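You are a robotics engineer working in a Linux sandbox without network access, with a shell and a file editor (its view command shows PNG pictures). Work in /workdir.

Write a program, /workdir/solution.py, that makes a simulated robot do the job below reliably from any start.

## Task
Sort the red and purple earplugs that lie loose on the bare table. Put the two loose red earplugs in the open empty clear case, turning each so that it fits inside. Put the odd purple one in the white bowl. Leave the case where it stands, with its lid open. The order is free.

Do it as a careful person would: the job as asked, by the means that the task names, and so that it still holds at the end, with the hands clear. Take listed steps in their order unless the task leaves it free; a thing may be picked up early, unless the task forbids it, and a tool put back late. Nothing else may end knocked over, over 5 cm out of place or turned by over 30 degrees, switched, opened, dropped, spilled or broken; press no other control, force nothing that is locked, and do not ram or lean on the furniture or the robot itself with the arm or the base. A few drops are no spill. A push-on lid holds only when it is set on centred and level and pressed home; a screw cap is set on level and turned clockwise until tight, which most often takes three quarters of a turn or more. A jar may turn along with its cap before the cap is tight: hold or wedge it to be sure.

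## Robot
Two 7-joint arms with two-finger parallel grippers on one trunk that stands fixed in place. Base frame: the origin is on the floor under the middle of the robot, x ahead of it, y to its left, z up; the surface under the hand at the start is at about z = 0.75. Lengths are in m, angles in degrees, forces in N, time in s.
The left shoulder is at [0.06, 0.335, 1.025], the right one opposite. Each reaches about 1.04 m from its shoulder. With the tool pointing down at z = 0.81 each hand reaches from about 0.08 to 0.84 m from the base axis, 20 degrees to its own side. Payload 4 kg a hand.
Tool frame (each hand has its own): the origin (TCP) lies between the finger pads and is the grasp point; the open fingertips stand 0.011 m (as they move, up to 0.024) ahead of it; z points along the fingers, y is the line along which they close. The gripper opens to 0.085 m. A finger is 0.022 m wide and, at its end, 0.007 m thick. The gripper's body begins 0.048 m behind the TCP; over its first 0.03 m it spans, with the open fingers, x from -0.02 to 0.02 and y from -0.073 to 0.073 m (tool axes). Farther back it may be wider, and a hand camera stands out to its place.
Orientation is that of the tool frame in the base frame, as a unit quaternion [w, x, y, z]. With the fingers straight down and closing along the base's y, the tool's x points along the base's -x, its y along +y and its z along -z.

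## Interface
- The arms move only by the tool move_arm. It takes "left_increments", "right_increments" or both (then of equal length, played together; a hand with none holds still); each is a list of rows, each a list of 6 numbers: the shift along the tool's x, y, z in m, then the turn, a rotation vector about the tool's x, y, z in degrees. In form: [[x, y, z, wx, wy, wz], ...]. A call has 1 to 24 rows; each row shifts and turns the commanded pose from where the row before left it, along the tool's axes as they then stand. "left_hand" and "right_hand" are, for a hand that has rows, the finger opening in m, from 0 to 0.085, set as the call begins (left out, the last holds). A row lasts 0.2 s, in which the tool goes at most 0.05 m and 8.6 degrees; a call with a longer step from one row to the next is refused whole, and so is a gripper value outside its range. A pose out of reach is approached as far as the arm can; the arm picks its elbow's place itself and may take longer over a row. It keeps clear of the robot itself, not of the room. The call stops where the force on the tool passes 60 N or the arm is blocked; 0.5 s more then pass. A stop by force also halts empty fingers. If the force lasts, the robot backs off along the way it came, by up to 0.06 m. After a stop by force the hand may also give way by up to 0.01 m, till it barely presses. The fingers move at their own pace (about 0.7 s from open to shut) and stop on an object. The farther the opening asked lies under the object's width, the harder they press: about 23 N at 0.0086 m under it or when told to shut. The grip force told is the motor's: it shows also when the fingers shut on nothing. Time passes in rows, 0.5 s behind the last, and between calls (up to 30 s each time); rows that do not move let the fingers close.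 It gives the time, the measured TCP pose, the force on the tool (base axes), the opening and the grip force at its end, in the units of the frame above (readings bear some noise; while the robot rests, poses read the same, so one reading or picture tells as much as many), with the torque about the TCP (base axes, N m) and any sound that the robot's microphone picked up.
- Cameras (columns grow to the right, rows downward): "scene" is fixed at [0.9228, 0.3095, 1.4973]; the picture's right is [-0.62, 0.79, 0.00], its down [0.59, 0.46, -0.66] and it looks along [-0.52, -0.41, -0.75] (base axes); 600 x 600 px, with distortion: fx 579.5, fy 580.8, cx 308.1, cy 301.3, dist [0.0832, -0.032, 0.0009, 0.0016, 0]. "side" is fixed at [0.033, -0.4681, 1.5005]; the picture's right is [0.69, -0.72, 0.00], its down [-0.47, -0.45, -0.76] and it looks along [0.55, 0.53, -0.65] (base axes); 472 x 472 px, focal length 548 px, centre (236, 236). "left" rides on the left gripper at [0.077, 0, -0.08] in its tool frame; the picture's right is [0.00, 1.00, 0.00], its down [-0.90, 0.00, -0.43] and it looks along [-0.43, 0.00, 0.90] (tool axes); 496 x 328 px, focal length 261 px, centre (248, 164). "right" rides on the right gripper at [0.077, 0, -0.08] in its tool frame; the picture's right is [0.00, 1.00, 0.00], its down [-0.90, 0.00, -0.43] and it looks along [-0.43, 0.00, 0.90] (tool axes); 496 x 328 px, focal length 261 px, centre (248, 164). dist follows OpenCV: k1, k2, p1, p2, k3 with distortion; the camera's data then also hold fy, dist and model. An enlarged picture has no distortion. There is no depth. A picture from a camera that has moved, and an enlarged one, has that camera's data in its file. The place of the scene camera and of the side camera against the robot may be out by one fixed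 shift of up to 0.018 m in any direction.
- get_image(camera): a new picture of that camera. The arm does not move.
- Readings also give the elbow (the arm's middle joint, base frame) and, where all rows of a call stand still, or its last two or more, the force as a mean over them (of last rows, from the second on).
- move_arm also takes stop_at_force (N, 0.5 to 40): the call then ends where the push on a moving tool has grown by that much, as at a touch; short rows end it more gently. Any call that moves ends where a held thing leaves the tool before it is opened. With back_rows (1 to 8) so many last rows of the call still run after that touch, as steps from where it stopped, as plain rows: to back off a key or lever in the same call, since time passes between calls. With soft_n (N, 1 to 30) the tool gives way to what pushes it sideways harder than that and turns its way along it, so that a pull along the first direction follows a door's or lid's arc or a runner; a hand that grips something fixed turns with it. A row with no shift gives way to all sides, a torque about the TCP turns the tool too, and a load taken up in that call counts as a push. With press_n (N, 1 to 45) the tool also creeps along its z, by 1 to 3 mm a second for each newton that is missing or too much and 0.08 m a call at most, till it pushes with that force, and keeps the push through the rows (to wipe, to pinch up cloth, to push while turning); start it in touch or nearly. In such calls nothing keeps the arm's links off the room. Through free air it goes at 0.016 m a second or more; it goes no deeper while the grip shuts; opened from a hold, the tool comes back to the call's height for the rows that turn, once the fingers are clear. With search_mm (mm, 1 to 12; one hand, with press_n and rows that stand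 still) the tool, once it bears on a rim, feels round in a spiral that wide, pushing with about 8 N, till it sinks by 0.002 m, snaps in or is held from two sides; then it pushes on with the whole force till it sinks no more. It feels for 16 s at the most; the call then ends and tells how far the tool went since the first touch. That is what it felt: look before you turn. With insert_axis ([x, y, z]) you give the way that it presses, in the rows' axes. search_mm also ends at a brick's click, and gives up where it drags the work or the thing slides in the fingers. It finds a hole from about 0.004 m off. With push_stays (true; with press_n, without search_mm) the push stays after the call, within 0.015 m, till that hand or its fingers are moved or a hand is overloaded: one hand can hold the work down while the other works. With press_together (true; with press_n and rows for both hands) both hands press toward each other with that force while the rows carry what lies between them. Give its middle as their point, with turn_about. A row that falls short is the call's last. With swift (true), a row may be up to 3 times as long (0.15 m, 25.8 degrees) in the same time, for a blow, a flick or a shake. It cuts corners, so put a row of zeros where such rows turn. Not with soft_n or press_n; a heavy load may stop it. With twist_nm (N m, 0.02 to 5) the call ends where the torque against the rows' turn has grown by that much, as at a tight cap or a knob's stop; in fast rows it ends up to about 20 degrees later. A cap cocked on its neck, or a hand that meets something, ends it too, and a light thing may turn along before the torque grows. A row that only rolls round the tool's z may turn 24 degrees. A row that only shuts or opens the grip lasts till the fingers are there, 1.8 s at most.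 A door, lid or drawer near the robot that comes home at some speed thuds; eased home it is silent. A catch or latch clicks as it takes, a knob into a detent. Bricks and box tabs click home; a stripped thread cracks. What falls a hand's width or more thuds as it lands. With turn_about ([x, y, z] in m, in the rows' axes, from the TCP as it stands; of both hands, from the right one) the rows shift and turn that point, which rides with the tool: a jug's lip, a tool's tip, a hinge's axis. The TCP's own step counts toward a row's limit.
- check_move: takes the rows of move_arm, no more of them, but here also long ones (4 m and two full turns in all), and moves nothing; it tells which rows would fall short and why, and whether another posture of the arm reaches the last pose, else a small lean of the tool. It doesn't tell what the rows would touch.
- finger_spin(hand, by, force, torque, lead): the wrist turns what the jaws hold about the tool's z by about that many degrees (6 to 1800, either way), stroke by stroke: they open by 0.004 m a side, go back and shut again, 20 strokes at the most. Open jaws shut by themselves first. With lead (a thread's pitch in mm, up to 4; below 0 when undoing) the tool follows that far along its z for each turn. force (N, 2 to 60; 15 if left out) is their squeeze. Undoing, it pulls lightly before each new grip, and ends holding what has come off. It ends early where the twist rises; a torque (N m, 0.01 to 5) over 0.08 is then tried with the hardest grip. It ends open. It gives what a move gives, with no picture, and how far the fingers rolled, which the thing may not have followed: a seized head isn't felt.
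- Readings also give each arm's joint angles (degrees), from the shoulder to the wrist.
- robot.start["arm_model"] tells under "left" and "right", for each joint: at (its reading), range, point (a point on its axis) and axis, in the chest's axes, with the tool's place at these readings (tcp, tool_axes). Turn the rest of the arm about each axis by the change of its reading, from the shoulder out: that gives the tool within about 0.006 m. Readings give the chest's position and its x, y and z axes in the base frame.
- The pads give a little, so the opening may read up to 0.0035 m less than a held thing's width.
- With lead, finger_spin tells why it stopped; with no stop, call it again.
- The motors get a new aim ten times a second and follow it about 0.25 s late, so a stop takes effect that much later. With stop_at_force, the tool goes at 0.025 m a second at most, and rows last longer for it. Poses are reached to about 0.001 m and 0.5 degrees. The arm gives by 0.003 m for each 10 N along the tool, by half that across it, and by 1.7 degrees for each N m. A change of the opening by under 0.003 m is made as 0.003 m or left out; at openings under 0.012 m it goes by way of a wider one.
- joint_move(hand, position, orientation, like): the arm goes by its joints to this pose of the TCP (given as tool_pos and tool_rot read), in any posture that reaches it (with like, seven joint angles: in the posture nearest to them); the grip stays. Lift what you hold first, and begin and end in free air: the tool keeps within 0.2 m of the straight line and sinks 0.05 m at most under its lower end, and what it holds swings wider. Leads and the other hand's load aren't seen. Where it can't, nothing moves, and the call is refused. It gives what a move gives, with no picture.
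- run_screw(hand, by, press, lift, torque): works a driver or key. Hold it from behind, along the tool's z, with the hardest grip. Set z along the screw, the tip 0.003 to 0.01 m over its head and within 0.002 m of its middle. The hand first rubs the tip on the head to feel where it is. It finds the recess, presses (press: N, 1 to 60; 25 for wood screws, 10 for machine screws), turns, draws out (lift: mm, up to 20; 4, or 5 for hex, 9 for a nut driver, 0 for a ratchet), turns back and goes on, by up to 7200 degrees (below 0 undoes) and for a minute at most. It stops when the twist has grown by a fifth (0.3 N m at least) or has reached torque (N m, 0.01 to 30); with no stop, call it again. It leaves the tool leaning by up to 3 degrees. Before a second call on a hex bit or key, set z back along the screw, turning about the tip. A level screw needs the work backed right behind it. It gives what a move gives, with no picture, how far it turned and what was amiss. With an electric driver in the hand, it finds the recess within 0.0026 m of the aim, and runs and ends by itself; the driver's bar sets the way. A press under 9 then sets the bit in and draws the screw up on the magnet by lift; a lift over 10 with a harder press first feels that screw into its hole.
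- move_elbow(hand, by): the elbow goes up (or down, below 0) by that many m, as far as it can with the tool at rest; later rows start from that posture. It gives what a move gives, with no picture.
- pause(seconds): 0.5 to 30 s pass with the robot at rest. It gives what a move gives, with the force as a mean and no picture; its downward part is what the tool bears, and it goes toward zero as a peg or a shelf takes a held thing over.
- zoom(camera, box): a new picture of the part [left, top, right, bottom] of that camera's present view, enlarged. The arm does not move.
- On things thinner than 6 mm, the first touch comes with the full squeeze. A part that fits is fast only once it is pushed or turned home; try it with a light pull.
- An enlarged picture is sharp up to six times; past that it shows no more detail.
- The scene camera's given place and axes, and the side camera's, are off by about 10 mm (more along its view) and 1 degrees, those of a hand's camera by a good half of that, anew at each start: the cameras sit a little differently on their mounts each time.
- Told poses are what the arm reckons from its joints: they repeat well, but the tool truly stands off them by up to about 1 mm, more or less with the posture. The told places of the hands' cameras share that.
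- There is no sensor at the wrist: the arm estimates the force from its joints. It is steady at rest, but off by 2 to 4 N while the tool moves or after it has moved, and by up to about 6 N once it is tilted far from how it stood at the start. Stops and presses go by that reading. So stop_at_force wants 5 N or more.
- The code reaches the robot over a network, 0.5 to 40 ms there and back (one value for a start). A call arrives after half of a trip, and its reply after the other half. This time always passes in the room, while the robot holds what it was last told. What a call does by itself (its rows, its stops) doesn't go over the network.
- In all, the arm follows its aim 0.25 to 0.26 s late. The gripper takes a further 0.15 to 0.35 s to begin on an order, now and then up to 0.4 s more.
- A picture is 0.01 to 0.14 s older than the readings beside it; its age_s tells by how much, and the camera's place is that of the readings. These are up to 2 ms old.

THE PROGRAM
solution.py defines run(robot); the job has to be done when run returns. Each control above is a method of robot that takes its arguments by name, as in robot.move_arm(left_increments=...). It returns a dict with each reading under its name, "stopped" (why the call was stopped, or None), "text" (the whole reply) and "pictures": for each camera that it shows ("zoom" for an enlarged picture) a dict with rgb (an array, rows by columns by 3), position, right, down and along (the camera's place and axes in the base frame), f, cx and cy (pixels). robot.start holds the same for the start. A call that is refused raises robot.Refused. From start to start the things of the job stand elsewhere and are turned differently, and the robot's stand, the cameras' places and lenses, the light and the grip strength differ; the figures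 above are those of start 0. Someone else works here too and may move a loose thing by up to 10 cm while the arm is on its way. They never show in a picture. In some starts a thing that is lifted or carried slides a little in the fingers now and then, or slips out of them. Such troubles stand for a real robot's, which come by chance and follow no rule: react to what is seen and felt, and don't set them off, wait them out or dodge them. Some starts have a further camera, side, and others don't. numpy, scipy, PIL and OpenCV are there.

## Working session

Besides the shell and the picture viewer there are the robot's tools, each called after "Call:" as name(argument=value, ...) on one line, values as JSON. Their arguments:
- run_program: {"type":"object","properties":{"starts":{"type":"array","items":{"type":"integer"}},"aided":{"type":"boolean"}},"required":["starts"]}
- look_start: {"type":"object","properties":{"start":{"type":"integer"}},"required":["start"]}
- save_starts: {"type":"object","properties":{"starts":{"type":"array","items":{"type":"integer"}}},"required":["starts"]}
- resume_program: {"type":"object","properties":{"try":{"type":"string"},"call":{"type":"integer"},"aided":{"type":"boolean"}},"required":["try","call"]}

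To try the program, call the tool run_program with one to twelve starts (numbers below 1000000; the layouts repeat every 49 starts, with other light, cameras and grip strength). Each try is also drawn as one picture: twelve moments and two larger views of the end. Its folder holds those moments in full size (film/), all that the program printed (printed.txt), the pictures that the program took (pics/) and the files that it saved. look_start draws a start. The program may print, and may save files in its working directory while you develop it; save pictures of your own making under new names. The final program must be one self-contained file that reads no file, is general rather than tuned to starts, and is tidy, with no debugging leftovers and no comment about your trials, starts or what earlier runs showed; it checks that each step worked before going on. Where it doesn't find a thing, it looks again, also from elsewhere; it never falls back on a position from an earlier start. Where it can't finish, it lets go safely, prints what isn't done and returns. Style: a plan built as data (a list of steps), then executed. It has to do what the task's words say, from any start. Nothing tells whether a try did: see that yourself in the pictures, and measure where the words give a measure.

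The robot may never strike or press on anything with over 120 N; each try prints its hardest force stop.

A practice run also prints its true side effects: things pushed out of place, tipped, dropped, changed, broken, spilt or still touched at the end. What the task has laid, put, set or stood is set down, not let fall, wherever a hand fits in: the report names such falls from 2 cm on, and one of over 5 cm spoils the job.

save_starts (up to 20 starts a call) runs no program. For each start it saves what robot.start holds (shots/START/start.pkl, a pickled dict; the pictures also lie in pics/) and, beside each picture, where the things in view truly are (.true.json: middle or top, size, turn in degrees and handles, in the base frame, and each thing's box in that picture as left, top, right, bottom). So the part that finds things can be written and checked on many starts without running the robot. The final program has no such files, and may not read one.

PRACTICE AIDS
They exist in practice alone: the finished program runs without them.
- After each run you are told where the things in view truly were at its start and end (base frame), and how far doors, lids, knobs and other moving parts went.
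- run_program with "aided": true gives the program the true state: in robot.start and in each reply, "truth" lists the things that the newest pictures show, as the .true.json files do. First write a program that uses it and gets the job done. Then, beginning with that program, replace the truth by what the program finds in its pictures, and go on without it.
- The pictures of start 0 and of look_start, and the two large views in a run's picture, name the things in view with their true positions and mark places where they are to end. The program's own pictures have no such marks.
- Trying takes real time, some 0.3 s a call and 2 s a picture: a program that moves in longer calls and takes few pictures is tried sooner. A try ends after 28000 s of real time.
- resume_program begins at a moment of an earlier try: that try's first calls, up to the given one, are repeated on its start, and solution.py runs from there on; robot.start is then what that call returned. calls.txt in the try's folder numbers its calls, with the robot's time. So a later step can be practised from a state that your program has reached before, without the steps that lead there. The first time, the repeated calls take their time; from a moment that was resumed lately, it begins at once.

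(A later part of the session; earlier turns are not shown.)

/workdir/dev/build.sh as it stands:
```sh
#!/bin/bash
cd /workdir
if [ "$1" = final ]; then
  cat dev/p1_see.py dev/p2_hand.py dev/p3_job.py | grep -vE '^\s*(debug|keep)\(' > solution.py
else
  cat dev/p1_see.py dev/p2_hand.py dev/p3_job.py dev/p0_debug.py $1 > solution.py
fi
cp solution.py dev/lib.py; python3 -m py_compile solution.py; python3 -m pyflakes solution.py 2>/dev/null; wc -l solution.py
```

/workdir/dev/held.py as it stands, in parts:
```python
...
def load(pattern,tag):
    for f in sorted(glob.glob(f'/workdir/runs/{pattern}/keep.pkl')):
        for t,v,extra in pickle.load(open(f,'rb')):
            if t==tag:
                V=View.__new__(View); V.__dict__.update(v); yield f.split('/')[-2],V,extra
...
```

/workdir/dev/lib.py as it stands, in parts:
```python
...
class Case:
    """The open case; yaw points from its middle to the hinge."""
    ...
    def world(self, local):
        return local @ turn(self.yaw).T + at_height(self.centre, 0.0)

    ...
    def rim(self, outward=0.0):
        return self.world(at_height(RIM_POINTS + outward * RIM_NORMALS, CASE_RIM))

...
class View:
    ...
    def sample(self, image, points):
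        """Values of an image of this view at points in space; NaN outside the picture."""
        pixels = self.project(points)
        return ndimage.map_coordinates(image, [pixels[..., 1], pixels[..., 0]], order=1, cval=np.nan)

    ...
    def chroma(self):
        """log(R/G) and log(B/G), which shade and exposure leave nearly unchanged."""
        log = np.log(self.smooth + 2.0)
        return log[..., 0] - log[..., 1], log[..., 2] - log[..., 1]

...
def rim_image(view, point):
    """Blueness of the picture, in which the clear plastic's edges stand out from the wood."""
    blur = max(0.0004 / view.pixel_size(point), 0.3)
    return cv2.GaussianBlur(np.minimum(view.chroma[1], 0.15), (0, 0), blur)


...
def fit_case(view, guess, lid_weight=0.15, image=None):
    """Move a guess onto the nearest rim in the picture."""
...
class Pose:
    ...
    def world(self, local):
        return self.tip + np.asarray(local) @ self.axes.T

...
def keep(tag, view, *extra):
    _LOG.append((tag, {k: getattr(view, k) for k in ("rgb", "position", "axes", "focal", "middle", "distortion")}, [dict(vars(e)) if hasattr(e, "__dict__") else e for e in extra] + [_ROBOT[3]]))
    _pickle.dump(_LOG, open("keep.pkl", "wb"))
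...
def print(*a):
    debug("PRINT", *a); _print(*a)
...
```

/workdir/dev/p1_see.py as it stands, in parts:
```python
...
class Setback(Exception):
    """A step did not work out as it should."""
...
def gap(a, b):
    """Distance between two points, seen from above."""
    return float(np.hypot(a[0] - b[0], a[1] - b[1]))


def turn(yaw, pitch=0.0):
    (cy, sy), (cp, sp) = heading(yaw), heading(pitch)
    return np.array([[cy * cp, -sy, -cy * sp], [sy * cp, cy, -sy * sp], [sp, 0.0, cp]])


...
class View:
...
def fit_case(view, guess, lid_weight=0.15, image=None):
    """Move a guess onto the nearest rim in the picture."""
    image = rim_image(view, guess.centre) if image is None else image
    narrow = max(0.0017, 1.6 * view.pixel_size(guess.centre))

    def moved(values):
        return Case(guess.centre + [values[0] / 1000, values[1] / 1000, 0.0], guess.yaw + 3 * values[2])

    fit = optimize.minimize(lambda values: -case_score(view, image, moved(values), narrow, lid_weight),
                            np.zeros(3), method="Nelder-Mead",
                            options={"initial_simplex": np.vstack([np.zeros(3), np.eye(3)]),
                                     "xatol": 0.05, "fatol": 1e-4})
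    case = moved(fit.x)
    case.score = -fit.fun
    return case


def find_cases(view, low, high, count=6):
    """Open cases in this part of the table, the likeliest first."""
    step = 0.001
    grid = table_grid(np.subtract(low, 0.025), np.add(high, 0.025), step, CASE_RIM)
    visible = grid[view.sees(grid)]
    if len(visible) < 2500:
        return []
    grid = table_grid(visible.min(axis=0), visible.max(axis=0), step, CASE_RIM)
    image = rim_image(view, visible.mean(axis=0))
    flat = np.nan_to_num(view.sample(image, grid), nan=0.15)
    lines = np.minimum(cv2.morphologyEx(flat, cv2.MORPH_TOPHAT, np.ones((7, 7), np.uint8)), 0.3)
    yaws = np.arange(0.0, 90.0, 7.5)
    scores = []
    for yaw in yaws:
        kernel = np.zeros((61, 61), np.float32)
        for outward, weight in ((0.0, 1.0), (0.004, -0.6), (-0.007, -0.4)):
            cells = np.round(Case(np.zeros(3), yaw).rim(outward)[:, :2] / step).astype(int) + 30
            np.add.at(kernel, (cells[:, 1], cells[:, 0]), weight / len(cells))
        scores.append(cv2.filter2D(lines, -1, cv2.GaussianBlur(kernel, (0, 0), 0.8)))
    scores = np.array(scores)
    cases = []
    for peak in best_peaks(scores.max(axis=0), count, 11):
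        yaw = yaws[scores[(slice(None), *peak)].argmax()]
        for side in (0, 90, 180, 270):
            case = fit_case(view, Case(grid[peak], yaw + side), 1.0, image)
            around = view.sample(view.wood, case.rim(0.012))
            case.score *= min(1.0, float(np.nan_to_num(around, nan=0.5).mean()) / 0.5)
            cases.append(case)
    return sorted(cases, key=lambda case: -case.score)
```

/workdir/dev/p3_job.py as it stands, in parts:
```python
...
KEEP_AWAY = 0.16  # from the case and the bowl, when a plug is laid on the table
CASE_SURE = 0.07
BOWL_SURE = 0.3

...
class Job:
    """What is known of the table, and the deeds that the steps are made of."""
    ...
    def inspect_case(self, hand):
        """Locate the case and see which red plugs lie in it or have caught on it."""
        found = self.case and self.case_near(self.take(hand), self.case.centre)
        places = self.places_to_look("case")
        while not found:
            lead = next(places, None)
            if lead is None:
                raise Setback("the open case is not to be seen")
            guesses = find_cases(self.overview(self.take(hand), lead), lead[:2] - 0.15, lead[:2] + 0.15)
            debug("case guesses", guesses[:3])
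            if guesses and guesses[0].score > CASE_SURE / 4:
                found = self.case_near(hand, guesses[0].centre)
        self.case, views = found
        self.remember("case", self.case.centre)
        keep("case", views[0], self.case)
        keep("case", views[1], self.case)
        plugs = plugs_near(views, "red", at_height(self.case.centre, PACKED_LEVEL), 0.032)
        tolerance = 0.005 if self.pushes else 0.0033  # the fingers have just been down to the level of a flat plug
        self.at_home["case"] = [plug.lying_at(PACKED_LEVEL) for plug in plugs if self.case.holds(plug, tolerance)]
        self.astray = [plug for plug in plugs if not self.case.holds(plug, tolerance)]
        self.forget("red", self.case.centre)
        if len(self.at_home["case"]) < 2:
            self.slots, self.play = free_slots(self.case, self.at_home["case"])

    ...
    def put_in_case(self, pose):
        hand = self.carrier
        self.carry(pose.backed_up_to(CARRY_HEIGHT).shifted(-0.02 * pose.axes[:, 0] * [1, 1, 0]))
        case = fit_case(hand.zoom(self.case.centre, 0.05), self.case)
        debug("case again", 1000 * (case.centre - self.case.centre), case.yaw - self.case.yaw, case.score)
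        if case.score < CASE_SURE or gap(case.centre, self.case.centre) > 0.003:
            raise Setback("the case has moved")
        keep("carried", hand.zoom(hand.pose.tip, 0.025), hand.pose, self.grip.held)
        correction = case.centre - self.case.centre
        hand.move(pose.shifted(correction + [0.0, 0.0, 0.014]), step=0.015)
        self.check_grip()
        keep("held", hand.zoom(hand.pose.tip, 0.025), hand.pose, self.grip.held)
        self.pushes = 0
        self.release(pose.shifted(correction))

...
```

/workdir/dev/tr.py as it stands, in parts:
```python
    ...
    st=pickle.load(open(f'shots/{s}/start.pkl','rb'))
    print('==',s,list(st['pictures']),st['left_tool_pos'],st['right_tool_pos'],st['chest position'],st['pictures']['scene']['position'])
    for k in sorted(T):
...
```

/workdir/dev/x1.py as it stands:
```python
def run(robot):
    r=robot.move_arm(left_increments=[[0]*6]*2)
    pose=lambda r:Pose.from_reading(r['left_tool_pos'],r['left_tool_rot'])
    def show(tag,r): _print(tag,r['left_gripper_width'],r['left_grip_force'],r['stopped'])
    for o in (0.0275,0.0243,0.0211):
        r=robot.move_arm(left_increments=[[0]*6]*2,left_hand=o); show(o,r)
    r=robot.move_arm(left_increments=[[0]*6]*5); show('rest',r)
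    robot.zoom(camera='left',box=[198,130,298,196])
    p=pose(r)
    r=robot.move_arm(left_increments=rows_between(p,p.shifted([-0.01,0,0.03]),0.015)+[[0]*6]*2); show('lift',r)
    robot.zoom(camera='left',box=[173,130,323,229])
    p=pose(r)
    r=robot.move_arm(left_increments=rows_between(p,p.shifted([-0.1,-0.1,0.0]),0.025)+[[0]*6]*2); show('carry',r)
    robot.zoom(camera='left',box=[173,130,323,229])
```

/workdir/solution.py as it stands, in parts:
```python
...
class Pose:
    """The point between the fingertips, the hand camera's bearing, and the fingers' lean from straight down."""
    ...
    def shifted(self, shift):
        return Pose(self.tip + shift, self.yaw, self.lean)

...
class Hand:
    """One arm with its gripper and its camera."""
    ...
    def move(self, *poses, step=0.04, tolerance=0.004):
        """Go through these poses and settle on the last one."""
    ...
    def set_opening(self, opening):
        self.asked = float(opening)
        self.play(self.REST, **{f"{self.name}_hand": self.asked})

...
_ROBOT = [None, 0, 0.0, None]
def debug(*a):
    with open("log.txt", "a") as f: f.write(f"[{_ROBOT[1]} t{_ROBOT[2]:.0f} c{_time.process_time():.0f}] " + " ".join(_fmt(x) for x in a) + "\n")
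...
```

```bash
cd /workdir && cat > dev/t14.py <<'EOF'
"""measured plug/case places in the logs against the truth at the start (layout = start mod 49)"""
import glob, json, re, sys, numpy as np, os
def truth(s):
    things = []
    for f in glob.glob(f"shots/{s}/pics/*.true.json"):
        things += json.load(open(f))["things"]
    return things
for pat in sys.argv[1:]:
  for d in sorted(glob.glob(f"runs/{pat}"), key=lambda d: int(d.split("start")[1])):
    s = int(d.split("start")[1]) % 49
    if not os.path.exists(f"{d}/log.txt") or not os.path.exists(f"shots/{s}"): continue
    T = truth(s); P = np.array([t["centre"][:2] for t in T if t["name"] == "earplug" and t["centre"][2] < 0.7565]) * 1000
    C = np.array([t["centre"][:2] for t in T if t["name"] == "spare case"]) * 1000
    out = []
    for line in open(f"{d}/log.txt"):
        m = re.search(r"calibration (\w+) \[(.*?)\] \[(.*?)\]", line)
        if m: out.append(f"\n    cal {m[1][0]} {np.array(m[2].split(), float)[:6].round(1)} res {np.array(m[3].split(), float).round(1)}\n     ")
        m = re.search(r" plug Plug\((\w) \[(.*?)\]", line)
        if m:
            p = np.array(m[2].split(), float)[:2]; e = (p - P)[np.linalg.norm(p - P, axis=1).argmin()]
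            out.append(f"{m[1]}({e[0]:.1f},{e[1]:.1f})")
        m = re.search(r"\] case Case\(\[(.*?)\] yaw \S+ s (\S+)\) Case\(\[(.*?)\] yaw \S+ s (\S+)\)", line)
        if m and len(C):
            p = (np.array(m[1].split(), float) + np.array(m[3].split(), float)) / 2 - C[0]
            out.append(f"C({p[0]:.1f},{p[1]:.1f}|{float(m[2]):.2f},{float(m[4]):.2f})")
    print(d, " ".join(out))
EOF
python3 dev/t14.py '013_*' '014_*'
```

```text
runs/013_start2 
    cal l [-1.9 -4.9 -1.2  0.2 -0.2  0.4] res [0.1 0.2 0.1 0.1 0.4 0.2 0.1]
      p(-0.1,-0.5) C(-0.2,-0.2|0.17,0.16) r(-0.4,-0.1) C(-0.1,-0.4|0.16,0.15) r(-0.1,-0.5) C(-0.1,-0.5|0.12,0.12) C(0.1,-0.2|0.12,0.12)
runs/013_start3 
    cal l [ 4.3  7.1  0.5 -0.9 -0.1  0.1] res [0.  0.1 0.2 0.2 0.1 0.1 0. ]
      p(0.2,-0.2) C(0.3,-0.2|0.15,0.15) r(-0.1,-0.1) C(0.2,-0.1|0.14,0.14) r(0.0,-0.2) C(0.0,-0.2|0.12,0.12)
runs/013_start5 
    cal l [-8.4 -0.6 13.4 -0.3 -0.7 -0.1] res [0.1 0.1 0.3 0.3 0.  0.4 0.3]
      p(0.0,1.0) C(-0.1,1.2|0.18,0.20) r(0.7,0.8) C(-0.0,1.1|0.17,0.17) r(0.2,0.7) C(-0.0,1.2|0.16,0.16)
runs/013_start8 
    cal l [ 6.  -3.6  2.8  0.2  0.3  0.5] res [0.1 0.3 0.2 0.3 0.4 0.5 0. ]
      p(0.0,-0.2) 
    cal r [-9.3  3.7 10.9 -0.4 -0.7  0.1] res [0.2 0.4 0.1 0.1 0.3 0.5 0.2]
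      C(0.4,-0.3|0.18,0.17) r(-0.1,-0.4) C(0.3,-0.2|0.15,0.16) r(0.0,0.1) C(0.3,-0.4|0.13,0.14)
runs/013_start9 
    cal l [-1.2  2.8 -3.4  0.5  0.4  0.4] res [0.  0.2 0.1 0.1 0.2 0.  0.1]
      p(-0.5,-0.7) C(-0.5,0.2|0.18,0.19) r(-0.6,0.1) C(-0.6,0.2|0.18,0.18) 
    cal r [ 3.  -5.7 -6.1  0.8  0.4 -0.2] res [0.1 0.3 0.2 0.4 0.5 0.4 0. ]
      r(-0.3,-0.2) C(-0.5,0.1|0.15,0.14)
runs/013_start11 
    cal l [-1.6  1.9  0.8 -0.7 -0.2 -0. ] res [0.1 0.3 0.2 0.1 0.2 0.4 0.3]
      p(0.2,-0.4) C(0.0,-0.2|0.17,0.17) r(-0.5,0.0) C(0.1,-0.2|0.17,0.15) r(-0.2,-0.2) C(0.0,0.0|0.16,0.14)
runs/013_start13 
    cal l [ 1.6 -2.8  6.1  0.4 -0.2  0.2] res [0.  0.1 0.  0.1 0.2 0.2 0.1]
      p(0.3,-0.2) C(0.3,-0.1|0.16,0.14) r(-0.3,-0.4) C(0.4,-0.0|0.14,0.12) r(0.3,-0.4) C(0.5,-0.1|0.14,0.12) C(0.5,-0.2|0.14,0.11)
runs/013_start18 
    cal l [-2.9 -0.8 14.2  0.3  0.3 -0.4] res [0.1 0.3 0.4 0.1 0.4 0.1 0.1]
      p(0.2,-0.2) 
    cal r [-1.7 -3.5 16.  -0.  -0.3  0.6] res [0.1 0.1 0.1 0.  0.2 0.5 0.2]
      C(0.1,-0.2|0.19,0.20) r(-0.2,0.0) C(0.2,-0.2|0.18,0.17) r(0.4,-0.5) C(0.2,-0.1|0.15,0.15)
runs/013_start21 
    cal l [-3.7 -2.8  5.3 -0.5  0.  -0.4] res [0.1 0.  0.2 0.4 0.4 0.3 0.2]
      p(0.1,-0.9) 
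    cal r [ 2.6  2.9 -4.8  0.2  0.2 -0.1] res [0.1 0.2 0.1 0.1 0.2 0.5 0.2]
      C(0.5,0.0|0.13,0.12) r(0.0,-0.5) C(0.5,-0.0|0.11,0.10) C(0.6,-0.2|0.13,0.11) r(-0.3,-0.8) C(0.6,-0.2|0.11,0.09)
runs/013_start24 
    cal l [  4.3   1.9 -10.3   0.3   0.2   0.3] res [0.  0.1 0.1 0.1 0.2 0.1 0.2]
      p(0.1,-0.2) C(0.4,-0.1|0.20,0.20) r(0.0,-0.3) C(0.2,-0.2|0.18,0.17) r(-0.1,-0.2) r(-48.0,140.2) C(0.5,0.0|0.16,0.16)
runs/014_start12 
    cal l [-9.4 -1.9 10.2  0.1 -0.4  1. ] res [0.  0.1 0.2 0.3 0.2 0.  0. ]
      p(0.1,-0.8) C(0.2,-0.2|0.15,0.16) r(0.2,-0.2) C(-0.1,-0.3|0.14,0.14) r(-0.2,-0.5) C(0.2,-0.3|0.15,0.14)
runs/014_start14 
    cal l [-2.  -0.2  3.6  0.2  0.   0.3] res [0.1 0.2 0.1 0.1 0.1 0.2 0.2]
      p(0.1,-0.2) C(0.2,-0.2|0.17,0.17) r(-0.6,-0.4) C(0.2,-0.3|0.16,0.17) r(-0.1,-0.6) C(0.2,-0.2|0.16,0.17)
runs/014_start15 
    cal l [ 3.3  2.2 -9.4 -0.7 -0.3  0.2] res [0.1 0.1 0.2 0.1 0.6 0.7 0.1]
      p(0.5,-2.3) C(-0.5,-2.9|0.12,0.09) r(-0.2,-3.0) C(-3.9,-4.0|0.09,0.08) r(-0.9,-2.1) C(-4.8,-5.2|0.09,0.07) C(-4.8,-4.9|0.09,0.07) C(-4.8,-4.8|0.08,0.08) C(-2.5,-3.0|0.10,0.07) C(-0.7,-4.4|0.08,0.07) C(-2.3,-3.2|0.09,0.07)
runs/014_start16 
    cal r [ 3.9 -2.5 -3.5  0.1  0.4 -0.2] res [0.  0.  0.1 0.5 0.3 0.1 0.1]
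      p(0.0,-0.3) C(0.1,-0.2|0.14,0.14) r(-0.1,-0.3) C(0.1,-0.1|0.13,0.12) r(-0.2,-0.6) C(0.2,-0.1|0.12,0.11)
runs/014_start17 
    cal l [ 4.1 -2.3 -4.9  0.2  0.2 -0.5] res [0.  0.1 0.1 0.4 0.4 0.2 0.1]
      p(-0.5,-0.1) C(-0.2,0.0|0.17,0.16) r(-0.4,0.3) C(0.1,0.1|0.16,0.14) r(-0.3,-0.5) C(0.0,0.1|0.13,0.12)
runs/014_start19 
    cal l [ 2.6 -0.1 -3.2 -0.1 -0.2 -0.1] res [0.1 0.2 0.2 0.7 0.4 0.2 0.2]
      p(0.3,-0.1) C(0.9,-0.1|0.18,0.18) r(1.0,0.0) C(0.7,-0.2|0.18,0.18) r(0.6,-0.6) C(0.8,-0.3|0.16,0.17)
runs/014_start20 
    cal l [ 2.1  1.  -0.2  0.  -0.   0.5] res [0.1 0.1 0.1 0.2 0.4 0.3 0.2]
      p(0.0,0.4) C(0.2,0.5|0.14,0.14) r(-0.3,0.3) C(0.1,0.8|0.11,0.11) r(-0.7,0.5) C(0.1,0.8|0.10,0.10)
runs/014_start22 
    cal r [-7.6  4.   2.3  0.2 -0.   0.1] res [0.2 0.2 0.1 0.1 0.1 0.2 0.2]
      p(0.3,0.1) C(-0.0,0.0|0.18,0.18) r(-0.1,0.1) C(-0.0,-0.1|0.16,0.16) 
    cal l [-3.3  6.2  3.2 -0.   0.3  0.4] res [0.1 0.3 0.2 0.2 0.2 0.4 0.2]
      r(0.0,-0.1) C(-0.0,-0.3|0.14,0.13) C(0.0,-0.1|0.14,0.13)
runs/014_start23 
    cal l [ 1.7 -4.6  1.7 -0.5 -0.5 -0.5] res [0.1 0.1 0.2 0.4 0.2 0.1 0.2]
      p(0.9,0.5) C(0.4,0.5|0.19,0.18) r(0.7,0.3) C(0.5,0.4|0.16,0.17) r(0.7,0.1) C(0.5,0.5|0.12,0.13)
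runs/014_start25 
    cal l [ 4.6 -1.5  2.4 -0.2  0.  -0.5] res [0.1 0.3 0.2 0.4 0.2 0.2 0.1]
      p(0.0,0.0) C(0.1,-0.2|0.20,0.15) r(-0.4,-0.8) C(0.0,0.1|0.19,0.14) r(0.0,-0.1) C(0.2,0.0|0.16,0.13)
runs/014_start26 
    cal l [-3.7  2.2  4.  -0.3  0.4 -0.4] res [0.1 0.1 0.1 0.3 0.5 0.2 0.2]
      p(1.1,0.5) 
    cal r [-2.2  0.3  8.4  0.7  0.3  0.2] res [0.1 0.1 0.1 0.2 0.4 0.  0.2]
      C(-0.3,0.3|0.15,0.19) r(-0.5,0.1) C(-0.5,0.1|0.15,0.17) r(-0.3,-0.1) C(-0.1,0.2|0.13,0.16)
runs/014_start28 
    cal l [-4.6  2.7  5.   0.3  0.1  0.1] res [0.  0.  0.1 0.1 0.2 0.3 0.2]
      p(1.1,0.5) C(1.2,0.3|0.18,0.18) r(0.7,0.2) C(1.2,0.2|0.18,0.17) r(0.8,0.3) C(1.1,0.2|0.17,0.16)
```

```bash
cd /workdir && cat dev/held.py; cat dev/t13.py; python3 - <<'EOF'
import pickle, numpy as np, cv2
L = pickle.load(open("runs/014_start15/keep.pkl","rb"))
print([l[0] for l in L])
ims=[np.clip(l[1]["rgb"].astype(float)*2.2,0,255).astype(np.uint8) for l in L]
ims=[cv2.resize(i,(372,246)) for i in ims]
for i,l in zip(ims,L): cv2.putText(i,l[0],(5,20),0,0.7,(255,255,255),2)
while len(ims)%4: ims.append(np.zeros_like(ims[0]))
cv2.imwrite("/tmp/m.png", np.vstack([np.hstack(ims[i:i+4]) for i in range(0,len(ims),4)])[...,::-1])
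EOF
sed -n 60,90p runs/014_start15/calls.txt | cut -c1-250
```

```text
import sys,pickle,glob; sys.path.insert(0,'dev')
from lib import *; from tile import *
def load(pattern,tag):
    for f in sorted(glob.glob(f'/workdir/runs/{pattern}/keep.pkl')):
        for t,v,extra in pickle.load(open(f,'rb')):
            if t==tag:
                V=View.__new__(View); V.__dict__.update(v); yield f.split('/')[-2],V,extra
if __name__=='__main__':
    ims=[]
    for name,V,(p,h,*_) in load(sys.argv[1],'held'):
        pose=Pose(p['tip'],p['yaw'],p['lean']); held=Plug(**h)
        im=gam(V.rgb[...,::-1].copy(),0.55)
        cv2.polylines(im,[cv2.convexHull(V.project(pose.world(held.points())).round().astype(np.int32))],True,(0,255,0),1)
        for px in V.blobs(held.colour):
            for e in outline_of(V,px): cv2.circle(im,tuple(e.astype(int)),1,(255,255,255),-1)
        im=np.ascontiguousarray(im[:,98:398]); cv2.putText(im,name[4:],(3,15),0,0.5,(0,255,255),1); ims.append(im)
    cv2.imwrite('dev/a.png',tile(ims,int(sys.argv[2]) if len(sys.argv)>2 else 6))
import sys; sys.path.insert(0,'dev')
from held import *
import glob
for f in sorted(glob.glob(f'runs/{sys.argv[1]}/keep.pkl')):
    for t,v,extra in pickle.load(open(f,'rb')):
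        if t in('lifted','carried','held'):
            p,h,truth=extra; pose=Pose(p['tip'],p['yaw'],p['lean']); held=Plug(**h)
            th=[x for x in truth if x['name']=='earplug' and np.linalg.norm(x['centre']-pose.tip)<0.03]
            if not th: print(f[5:-9],t,'not listed'); continue
            x=min(th,key=lambda x:np.linalg.norm(x['centre']-pose.tip))
            d=1000*(pose.local(x['centre'])-held.centre); ax=pose.axes@held.axis
            if np.abs(d).max()>1.6 or abs(x.get('tilt',0)-abs(elevation(ax)))>5:
                print(f[5:-9],t,h['colour'],'held',(1000*held.centre).round(1),round(held.yaw),round(held.pitch),'slid',d.round(1),'tilt',x.get('tilt'),'pred',round(elevation(ax)),'dyaw',round(wrap(x.get('yaw',0)-bearing(ax))))
['lifted', 'case', 'case', 'lifted', 'carried', 'held', 'case', 'case', 'lifted', 'carried', 'held', 'case', 'case', 'case', 'case']
60 112.7 s move_arm
61 112.8 s zoom
62 116.7 s move_arm
63 116.7 s zoom
64 118.5 s move_arm
65 121.2 s move_arm
66 121.2 s zoom
67 124.4 s move_arm
68 126.1 s move_arm
69 127.7 s move_arm
70 129.4 s move_arm
71 129.4 s zoom
72 132.2 s move_arm
73 132.2 s zoom
74 132.3 s zoom
75 133.8 s move_arm
76 133.8 s zoom
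77 135.4 s move_arm
78 136.9 s move_arm
79 138.0 s move_arm
80 139.7 s move_arm
81 140.8 s move_arm
82 140.8 s zoom
83 145.0 s move_arm
84 145.0 s zoom
85 153.5 s move_arm
86 153.5 s get_image
87 156.3 s move_arm
88 157.5 s move_arm
89 157.5 s get_image
90 160.0 s move_arm
```

View /tmp/m.png

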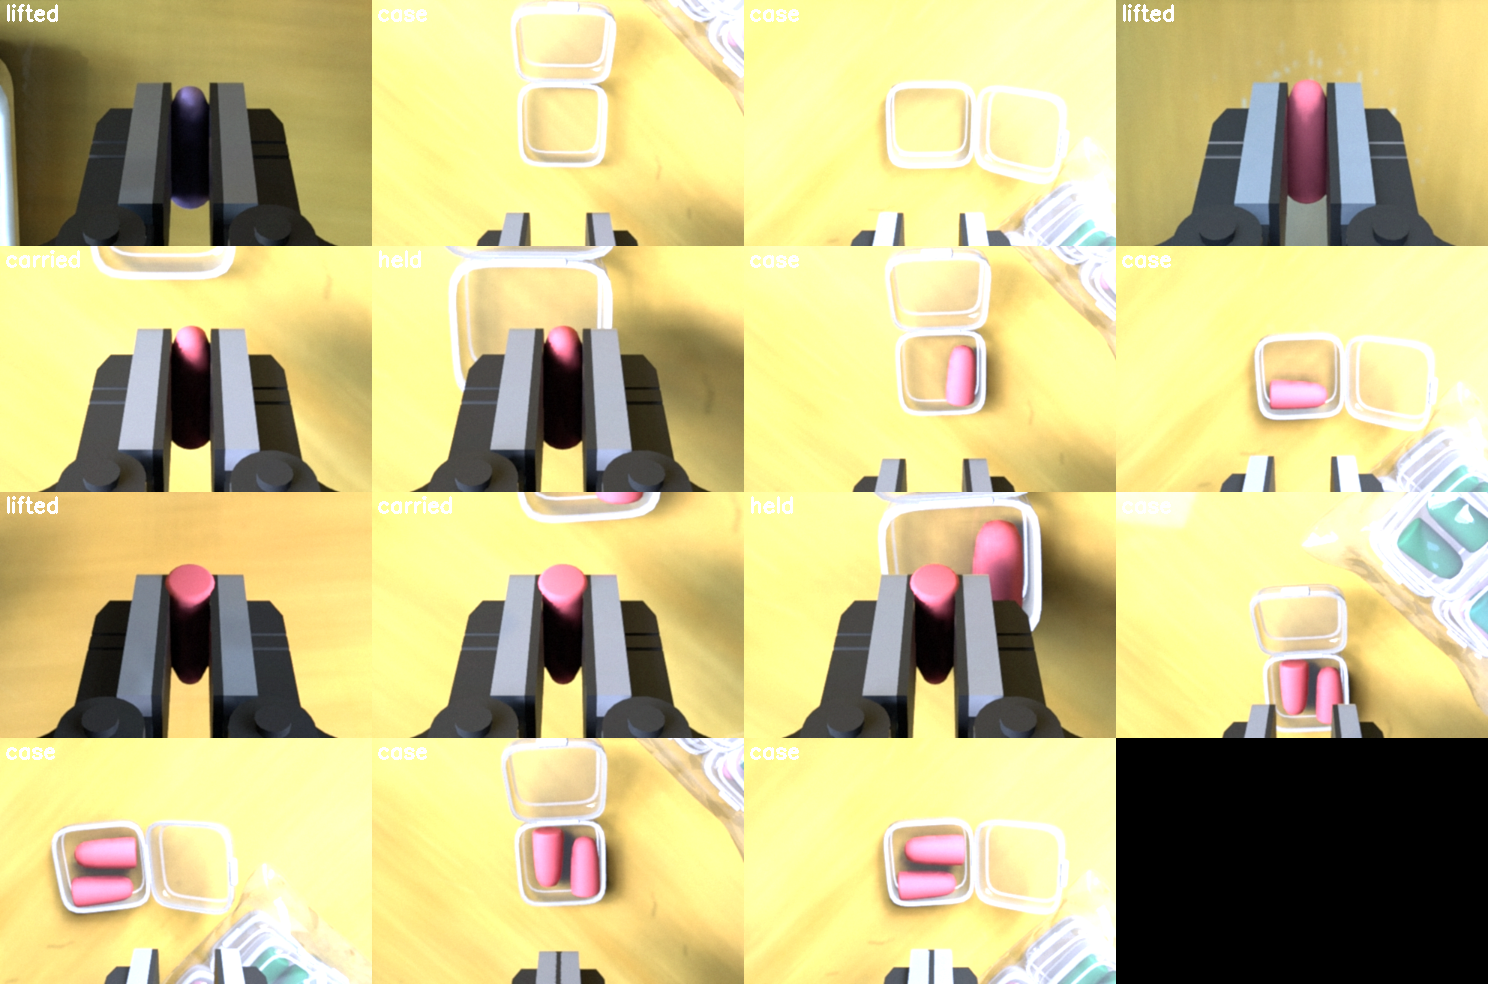

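```bash
cd /workdir && cat > dev/t15.py <<'EOF'
import sys; sys.path.insert(0,'dev')
from held import *
rows=[]
for pat in ('013_*','014_*'):
    last=None
    for name,V,(c,*_) in load(pat,'case'):
        case=Case(c['centre'],c['yaw'])
        f=fit_case(V,case)
        img=rim_image(V,case.centre)
        around=V.sample(V.chroma[1],case.rim(0.008)); on=V.sample(img,f.rim())
        wrong=[fit_case(V,Case(case.centre,case.yaw+k),1.0).score for k in (0,90,180,270)]
        lidc=case.world(np.array([[0.033,0,0.]]))[0]; lidc[2]=case.centre[2]
        lid=fit_case(V,Case(lidc,case.yaw+180))
        rows.append((name,f.score,np.nanmedian(around),np.nanmedian(on),lid.score,wrong[0],max(wrong[1:])))
import itertools
for name,g in itertools.groupby(rows,key=lambda r:r[0]):
    g=np.array([r[1:] for r in g])
    print(name,'score',g[:,0].min().round(3),g[:,0].max().round(3),'wood',g[:,1].min().round(2),g[:,1].max().round(2),'rim',g[:,2].mean().round(2),'ratio',(g[:,0]/-g[:,1]).min().round(2),(g[:,0]/-g[:,1]).max().round(2),'lid as case',(g[:,3]/-g[:,1]).max().round(2),'side margin',(g[:,4]/g[:,5]).min().round(2))
EOF
python3 dev/t15.py
```

```text
013_start11 score 0.141 0.175 wood -0.62 -0.61 rim -0.03 ratio 0.23 0.28 lid as case 0.13 side margin 1.91
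013_start13 score 0.113 0.159 wood -0.64 -0.61 rim -0.02 ratio 0.18 0.25 lid as case 0.11 side margin 1.77
013_start18 score 0.151 0.199 wood -0.57 -0.56 rim 0.01 ratio 0.27 0.35 lid as case 0.11 side margin 1.8
013_start2 score 0.119 0.173 wood -0.55 -0.51 rim 0.04 ratio 0.23 0.32 lid as case 0.13 side margin 1.9
013_start21 score 0.091 0.134 wood -0.52 -0.51 rim 0.05 ratio 0.17 0.26 lid as case 0.1 side margin 1.68
013_start24 score 0.158 0.203 wood -0.59 -0.57 rim -0.01 ratio 0.27 0.36 lid as case 0.09 side margin 1.72
013_start3 score 0.115 0.152 wood -0.6 -0.59 rim -0.04 ratio 0.19 0.26 lid as case 0.1 side margin 1.5
013_start5 score 0.161 0.196 wood -0.56 -0.54 rim 0.02 ratio 0.29 0.36 lid as case 0.13 side margin 1.49
013_start8 score 0.133 0.181 wood -0.55 -0.54 rim 0.04 ratio 0.24 0.33 lid as case 0.13 side margin 1.7
013_start9 score 0.14 0.187 wood -0.62 -0.61 rim -0.03 ratio 0.23 0.3 lid as case 0.14 side margin 1.91
014_start12 score 0.139 0.156 wood -0.53 -0.52 rim 0.02 ratio 0.26 0.3 lid as case 0.17 side margin 1.93
014_start14 score 0.156 0.174 wood -0.56 -0.54 rim 0.03 ratio 0.28 0.32 lid as case 0.12 side margin 1.86
014_start15 score 0.073 0.125 wood -0.52 -0.5 rim 0.04 ratio 0.14 0.24 lid as case 0.12 side margin 1.69
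014_start16 score 0.113 0.141 wood -0.58 -0.55 rim 0.0 ratio 0.2 0.25 lid as case 0.12 side margin 1.73
014_start17 score 0.121 0.165 wood -0.56 -0.54 rim 0.04 ratio 0.22 0.3 lid as case 0.14 side margin 1.79
014_start19 score 0.156 0.184 wood -0.61 -0.58 rim -0.02 ratio 0.26 0.31 lid as case 0.12 side margin 1.82
014_start20 score 0.098 0.142 wood -0.54 -0.53 rim 0.03 ratio 0.18 0.27 lid as case 0.1 side margin 1.59
014_start22 score 0.128 0.18 wood -0.6 -0.57 rim 0.01 ratio 0.22 0.31 lid as case 0.13 side margin 1.92
014_start23 score 0.122 0.191 wood -0.53 -0.51 rim 0.03 ratio 0.24 0.36 lid as case 0.13 side margin 1.84
014_start25 score 0.127 0.197 wood -0.58 -0.57 rim 0.01 ratio 0.22 0.34 lid as case 0.12 side margin 1.75
014_start26 score 0.134 0.191 wood -0.52 -0.51 rim 0.02 ratio 0.26 0.37 lid as case 0.2 side margin 1.75
014_start28 score 0.156 0.179 wood -0.55 -0.53 rim 0.02 ratio 0.3 0.34 lid as case 0.15 side margin 1.9
```

```bash
cd /workdir && python3 - <<'EOF'
import glob,re
out=[]
for d in sorted(glob.glob('runs/01[34]_*')):
    s=None
    for line in open(d+'/log.txt'):
        m=re.search(r"\] case Case\(.*? s (\S+)\) Case\(.*? s (\S+)\)",line)
        if m: s=min(float(m[1]),float(m[2]))
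        m=re.search(r"case again \[(.*?)\] (\S+) (\S+)",line)
        if m: out.append((round(float(m[3])/s,2),d[5:],m[1],m[2]))
print(sorted(out)[:6], sorted(out)[-3:])
EOF
grep -h "case guesses" runs/01[34]_*/log.txt | sed -E 's/Case\(\[[^]]*\] yaw [-0-9.]+ s ([0-9.]+)\)/\1/g' | cut -d' ' -f6- | sort | head -40 | tr '\n' ' '
```

```text
[(0.77, '013_start3', '-0.236  0.08   0.   ', '0.4993'), (0.78, '014_start22', '0.046 0.486 0.   ', '-0.1047'), (0.82, '013_start8', '0.466 0.168 0.   ', '-0.3756'), (0.82, '014_start12', '0.228 0.395 0.   ', '0.2838'), (0.82, '014_start19', '-0.049 -0.066  0.   ', '0.02812'), (0.84, '014_start28', ' 0.268 -0.18   0.   ', '0.1869')] [(1.3, '014_start20', '-0.298  0.038  0.   ', '-0.5581'), (1.36, '013_start21', '-1.04 -0.34  0.  ', '-0.1363'), (1.39, '014_start15', '-0.239 -0.17   0.   ', '-0.0311')]
[0.003, 0.002, 0.002] [0.018, 0.012, 0.012] [0.025, 0.020, 0.013] [0.029, 0.026, 0.017] [0.029, 0.027, 0.016] [0.043, 0.025, 0.021] [0.047, 0.033, 0.021] [0.051, 0.030, 0.021] [0.051, 0.034, 0.030] [0.052, 0.025, 0.024] [0.053, 0.033, 0.023] [0.054, 0.038, 0.025] [0.056, 0.032, 0.026] [0.057, 0.035, 0.030] [0.057, 0.038, 0.028] [0.058, 0.037, 0.026] [0.060, 0.039, 0.027] [0.061, 0.036, 0.029] [0.061, 0.045, 0.032] [0.062, 0.041, 0.028] [0.062, 0.041, 0.029] [0.063, 0.030, 0.030] [0.064, 0.046, 0.030] [0.064, 0.047, 0.031] [0.067, 0.053, 0.036] [0.068, 0.044, 0.032] [0.072, 0.050, 0.034] 
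```

```bash
cd /workdir && python3 - <<'EOF'
import re
p='dev/p1_see.py'; s=open(p).read()
s=s.replace('''    case = moved(fit.x)
    case.score = -fit.fun
    return case
''','''    case = moved(fit.x)
    bare = float(np.nan_to_num(view.sample(view.wood, case.rim(0.012)), nan=0.5).mean())
    case.score = -fit.fun * min(1.0, bare / 0.5)
    return case
''')
s=s.replace('''        for side in (0, 90, 180, 270):
            case = fit_case(view, Case(grid[peak], yaw + side), 1.0, image)
            around = view.sample(view.wood, case.rim(0.012))
            case.score *= min(1.0, float(np.nan_to_num(around, nan=0.5).mean()) / 0.5)
            cases.append(case)
''','''        cases += [fit_case(view, Case(grid[peak], yaw + side), 1.0, image) for side in (0, 90, 180, 270)]
''')
s=s.replace('"""Move a guess onto the nearest rim in the picture."""','"""Move a guess onto the nearest rim in the picture; a rim with no bare table round it scores low."""')
open(p,'w').write(s)
p='dev/p3_job.py'; s=open(p).read()
s=s.replace("CASE_SURE = 0.07\n","CASE_SURE = 0.05  # score in a close picture\nCASE_HINT = 0.012  # and in a wide one\n")
s=s.replace("guesses[0].score > CASE_SURE / 4","guesses[0].score > CASE_HINT")
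s=s.replace("if case.score < CASE_SURE or gap(case.centre, self.case.centre) > 0.003:","if case.score < 0.6 * self.case.score or gap(case.centre, self.case.centre) > 0.003:")
open(p,'w').write(s)
EOF
cat > dev/x_fault.py <<'EOF'


# ---------------------------------------------------------------- dev only: fault injection (FAULTS is filled in by dev/mkfault.py)
_F = [[]]
_N = {}
def _hit(kind):
    _N[kind] = _N.get(kind, 0) + 1
    for f in _F[0]:
        if f[0] == kind and f[1] == _N[kind]:
            debug("FAULT", f); return f[2:]
def _truth(tag):
    t = _ROBOT[3] or []
    debug("TRUTH", tag, [(x["name"][:7], np.round(1000 * np.array(x["centre"])).tolist(), x.get("yaw"), x.get("tilt"), x.get("foot_top_z")) for x in t
                         if x["name"] == "spare case" or x["name"] == "earplug" and any(y["name"] == "spare case" and gap(y["centre"], x["centre"]) < 0.05 for y in t)])
_release, _carry, _pick, _cal, _inspect_case, _pic, _pib = Job.release, Job.carry, Job.pick, Hand.calibrate, Job.inspect_case, Job.put_in_case, Job.put_in_bowl
def _shift_case(job, d):
    job.case = Case(job.case.centre + d, job.case.yaw, job.case.score); job.slots = [(p + d, y, c) for p, y, c in job.slots]
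    job.leads["case"] = [job.case.centre]; job.at_home["case"] = [replace(p, centre=p.centre + d) for p in job.at_home["case"]]
def release(self, pose):
    if self.case and gap(pose.tip, self.case.centre) < 0.03:
        f = _hit("bias")   # toward hinge, outward from the middle, yaw, up   (mm, mm, deg, mm)
        if f:
            local = self.case.local(pose.tip); side = np.sign(local[1]) or 1
            pose = Pose(pose.tip + turn(self.case.yaw) @ [f[0] / 1000, side * f[1] / 1000, f[3] / 1000], pose.yaw + f[2], pose.lean)
            self.carrier.move(pose.shifted([0, 0, 0.014]), step=0.015)
    _release(self, pose)
def carry(self, goal):
    f = _hit("drop")
    if f:
        hand = self.carrier
        mid = Pose(hand.pose.tip + f[0] * (goal.tip - hand.pose.tip), hand.pose.yaw + f[0] * (goal.yaw - hand.pose.yaw), hand.pose.lean + f[0] * (goal.lean - hand.pose.lean))
        _carry(self, mid); a = hand.asked; hand.set_opening(0.02); hand.set_opening(a)
        raise Setback("injected slip")
    _carry(self, goal)
def pick(self, hand, plug, others=(), strangers=()):
    f = _hit("plug")
    if f: plug = replace(plug, centre=plug.centre + [f[0] / 1000, f[1] / 1000, 0])
    _pick(self, hand, plug, others, strangers)
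def calibrate(self, plug):
    f = _hit("cal")
    if f: plug = replace(plug, centre=plug.centre + [f[0] / 1000, f[1] / 1000, 0])
    _cal(self, plug)
def inspect_case(self, hand):
    f = _hit("case2")
    if f: _shift_case(self, np.array([f[0] / 1000, f[1] / 1000, 0]))
    _inspect_case(self, hand); _truth("case")
def put_in_case(self, pose):
    f = _hit("case")
    if f: d = np.array([f[0] / 1000, f[1] / 1000, 0]); _shift_case(self, d); pose = pose.shifted(d)
    _pic(self, pose)
def put_in_bowl(self, pose):
    f = _hit("bowl")
    if f: d = np.array([f[0] / 1000, f[1] / 1000, 0]); self.bowl = self.bowl + d; self.leads["bowl"] = [self.bowl]; pose = pose.shifted(d)
    _pib(self, pose)
Job.release, Job.carry, Job.pick, Hand.calibrate, Job.inspect_case, Job.put_in_case, Job.put_in_bowl = release, carry, pick, calibrate, inspect_case, put_in_case, put_in_bowl
_run2 = run
def run(robot):
    key = min(FAULTS, key=lambda k: np.linalg.norm(np.array(k) - np.r_[robot.start["left_tool_pos"], robot.start["right_tool_pos"]]))
    _F[0] = FAULTS[key]; debug("FAULTS", _F[0])
    _run2(robot)
EOF
cat > dev/mkfault.py <<'EOF'
"""python3 dev/mkfault.py "{start: [(kind, nth, args...)]}" builds solution.py with injected faults"""
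import sys, pickle, subprocess, numpy as np
spec = eval(sys.argv[1]); out = {}
for s, f in spec.items():
    st = pickle.load(open(f"/workdir/shots/{s}/start.pkl", "rb"))
    out[tuple(np.round(np.r_[st["left_tool_pos"], st["right_tool_pos"]], 4).tolist())] = f
assert len(out) == len(spec)
open("/tmp/x.py", "w").write(open("/workdir/dev/x_fault.py").read() + f"FAULTS = {out!r}\n")
subprocess.run(["/workdir/dev/build.sh", "/tmp/x.py"])
EOF
python3 dev/mkfault.py "{12:[('bias',1,8,0,0,1),('bias',2,-8,0,0,1)], 14:[('bias',1,-8,0,0,1),('bias',2,0,-7,0,3)], 16:[('bias',1,0,8,0,1),('bias',2,8,0,0,1)], 17:[('bias',1,0,-7,40,1)], 19:[('bias',1,0,16,0,1),('bias',2,0,7,0,1)], 20:[('bias',2,0,-6,70,4)], 23:[('drop',1,0.6),('drop',3,0.85)], 25:[('plug',1,60,30),('case',1,-40,50),('bowl',1,0,70)], 28:[('cal',1,-60,50),('case2',2,60,-60),('drop',3,0.3)]}"
```

```text
1414 solution.py
```

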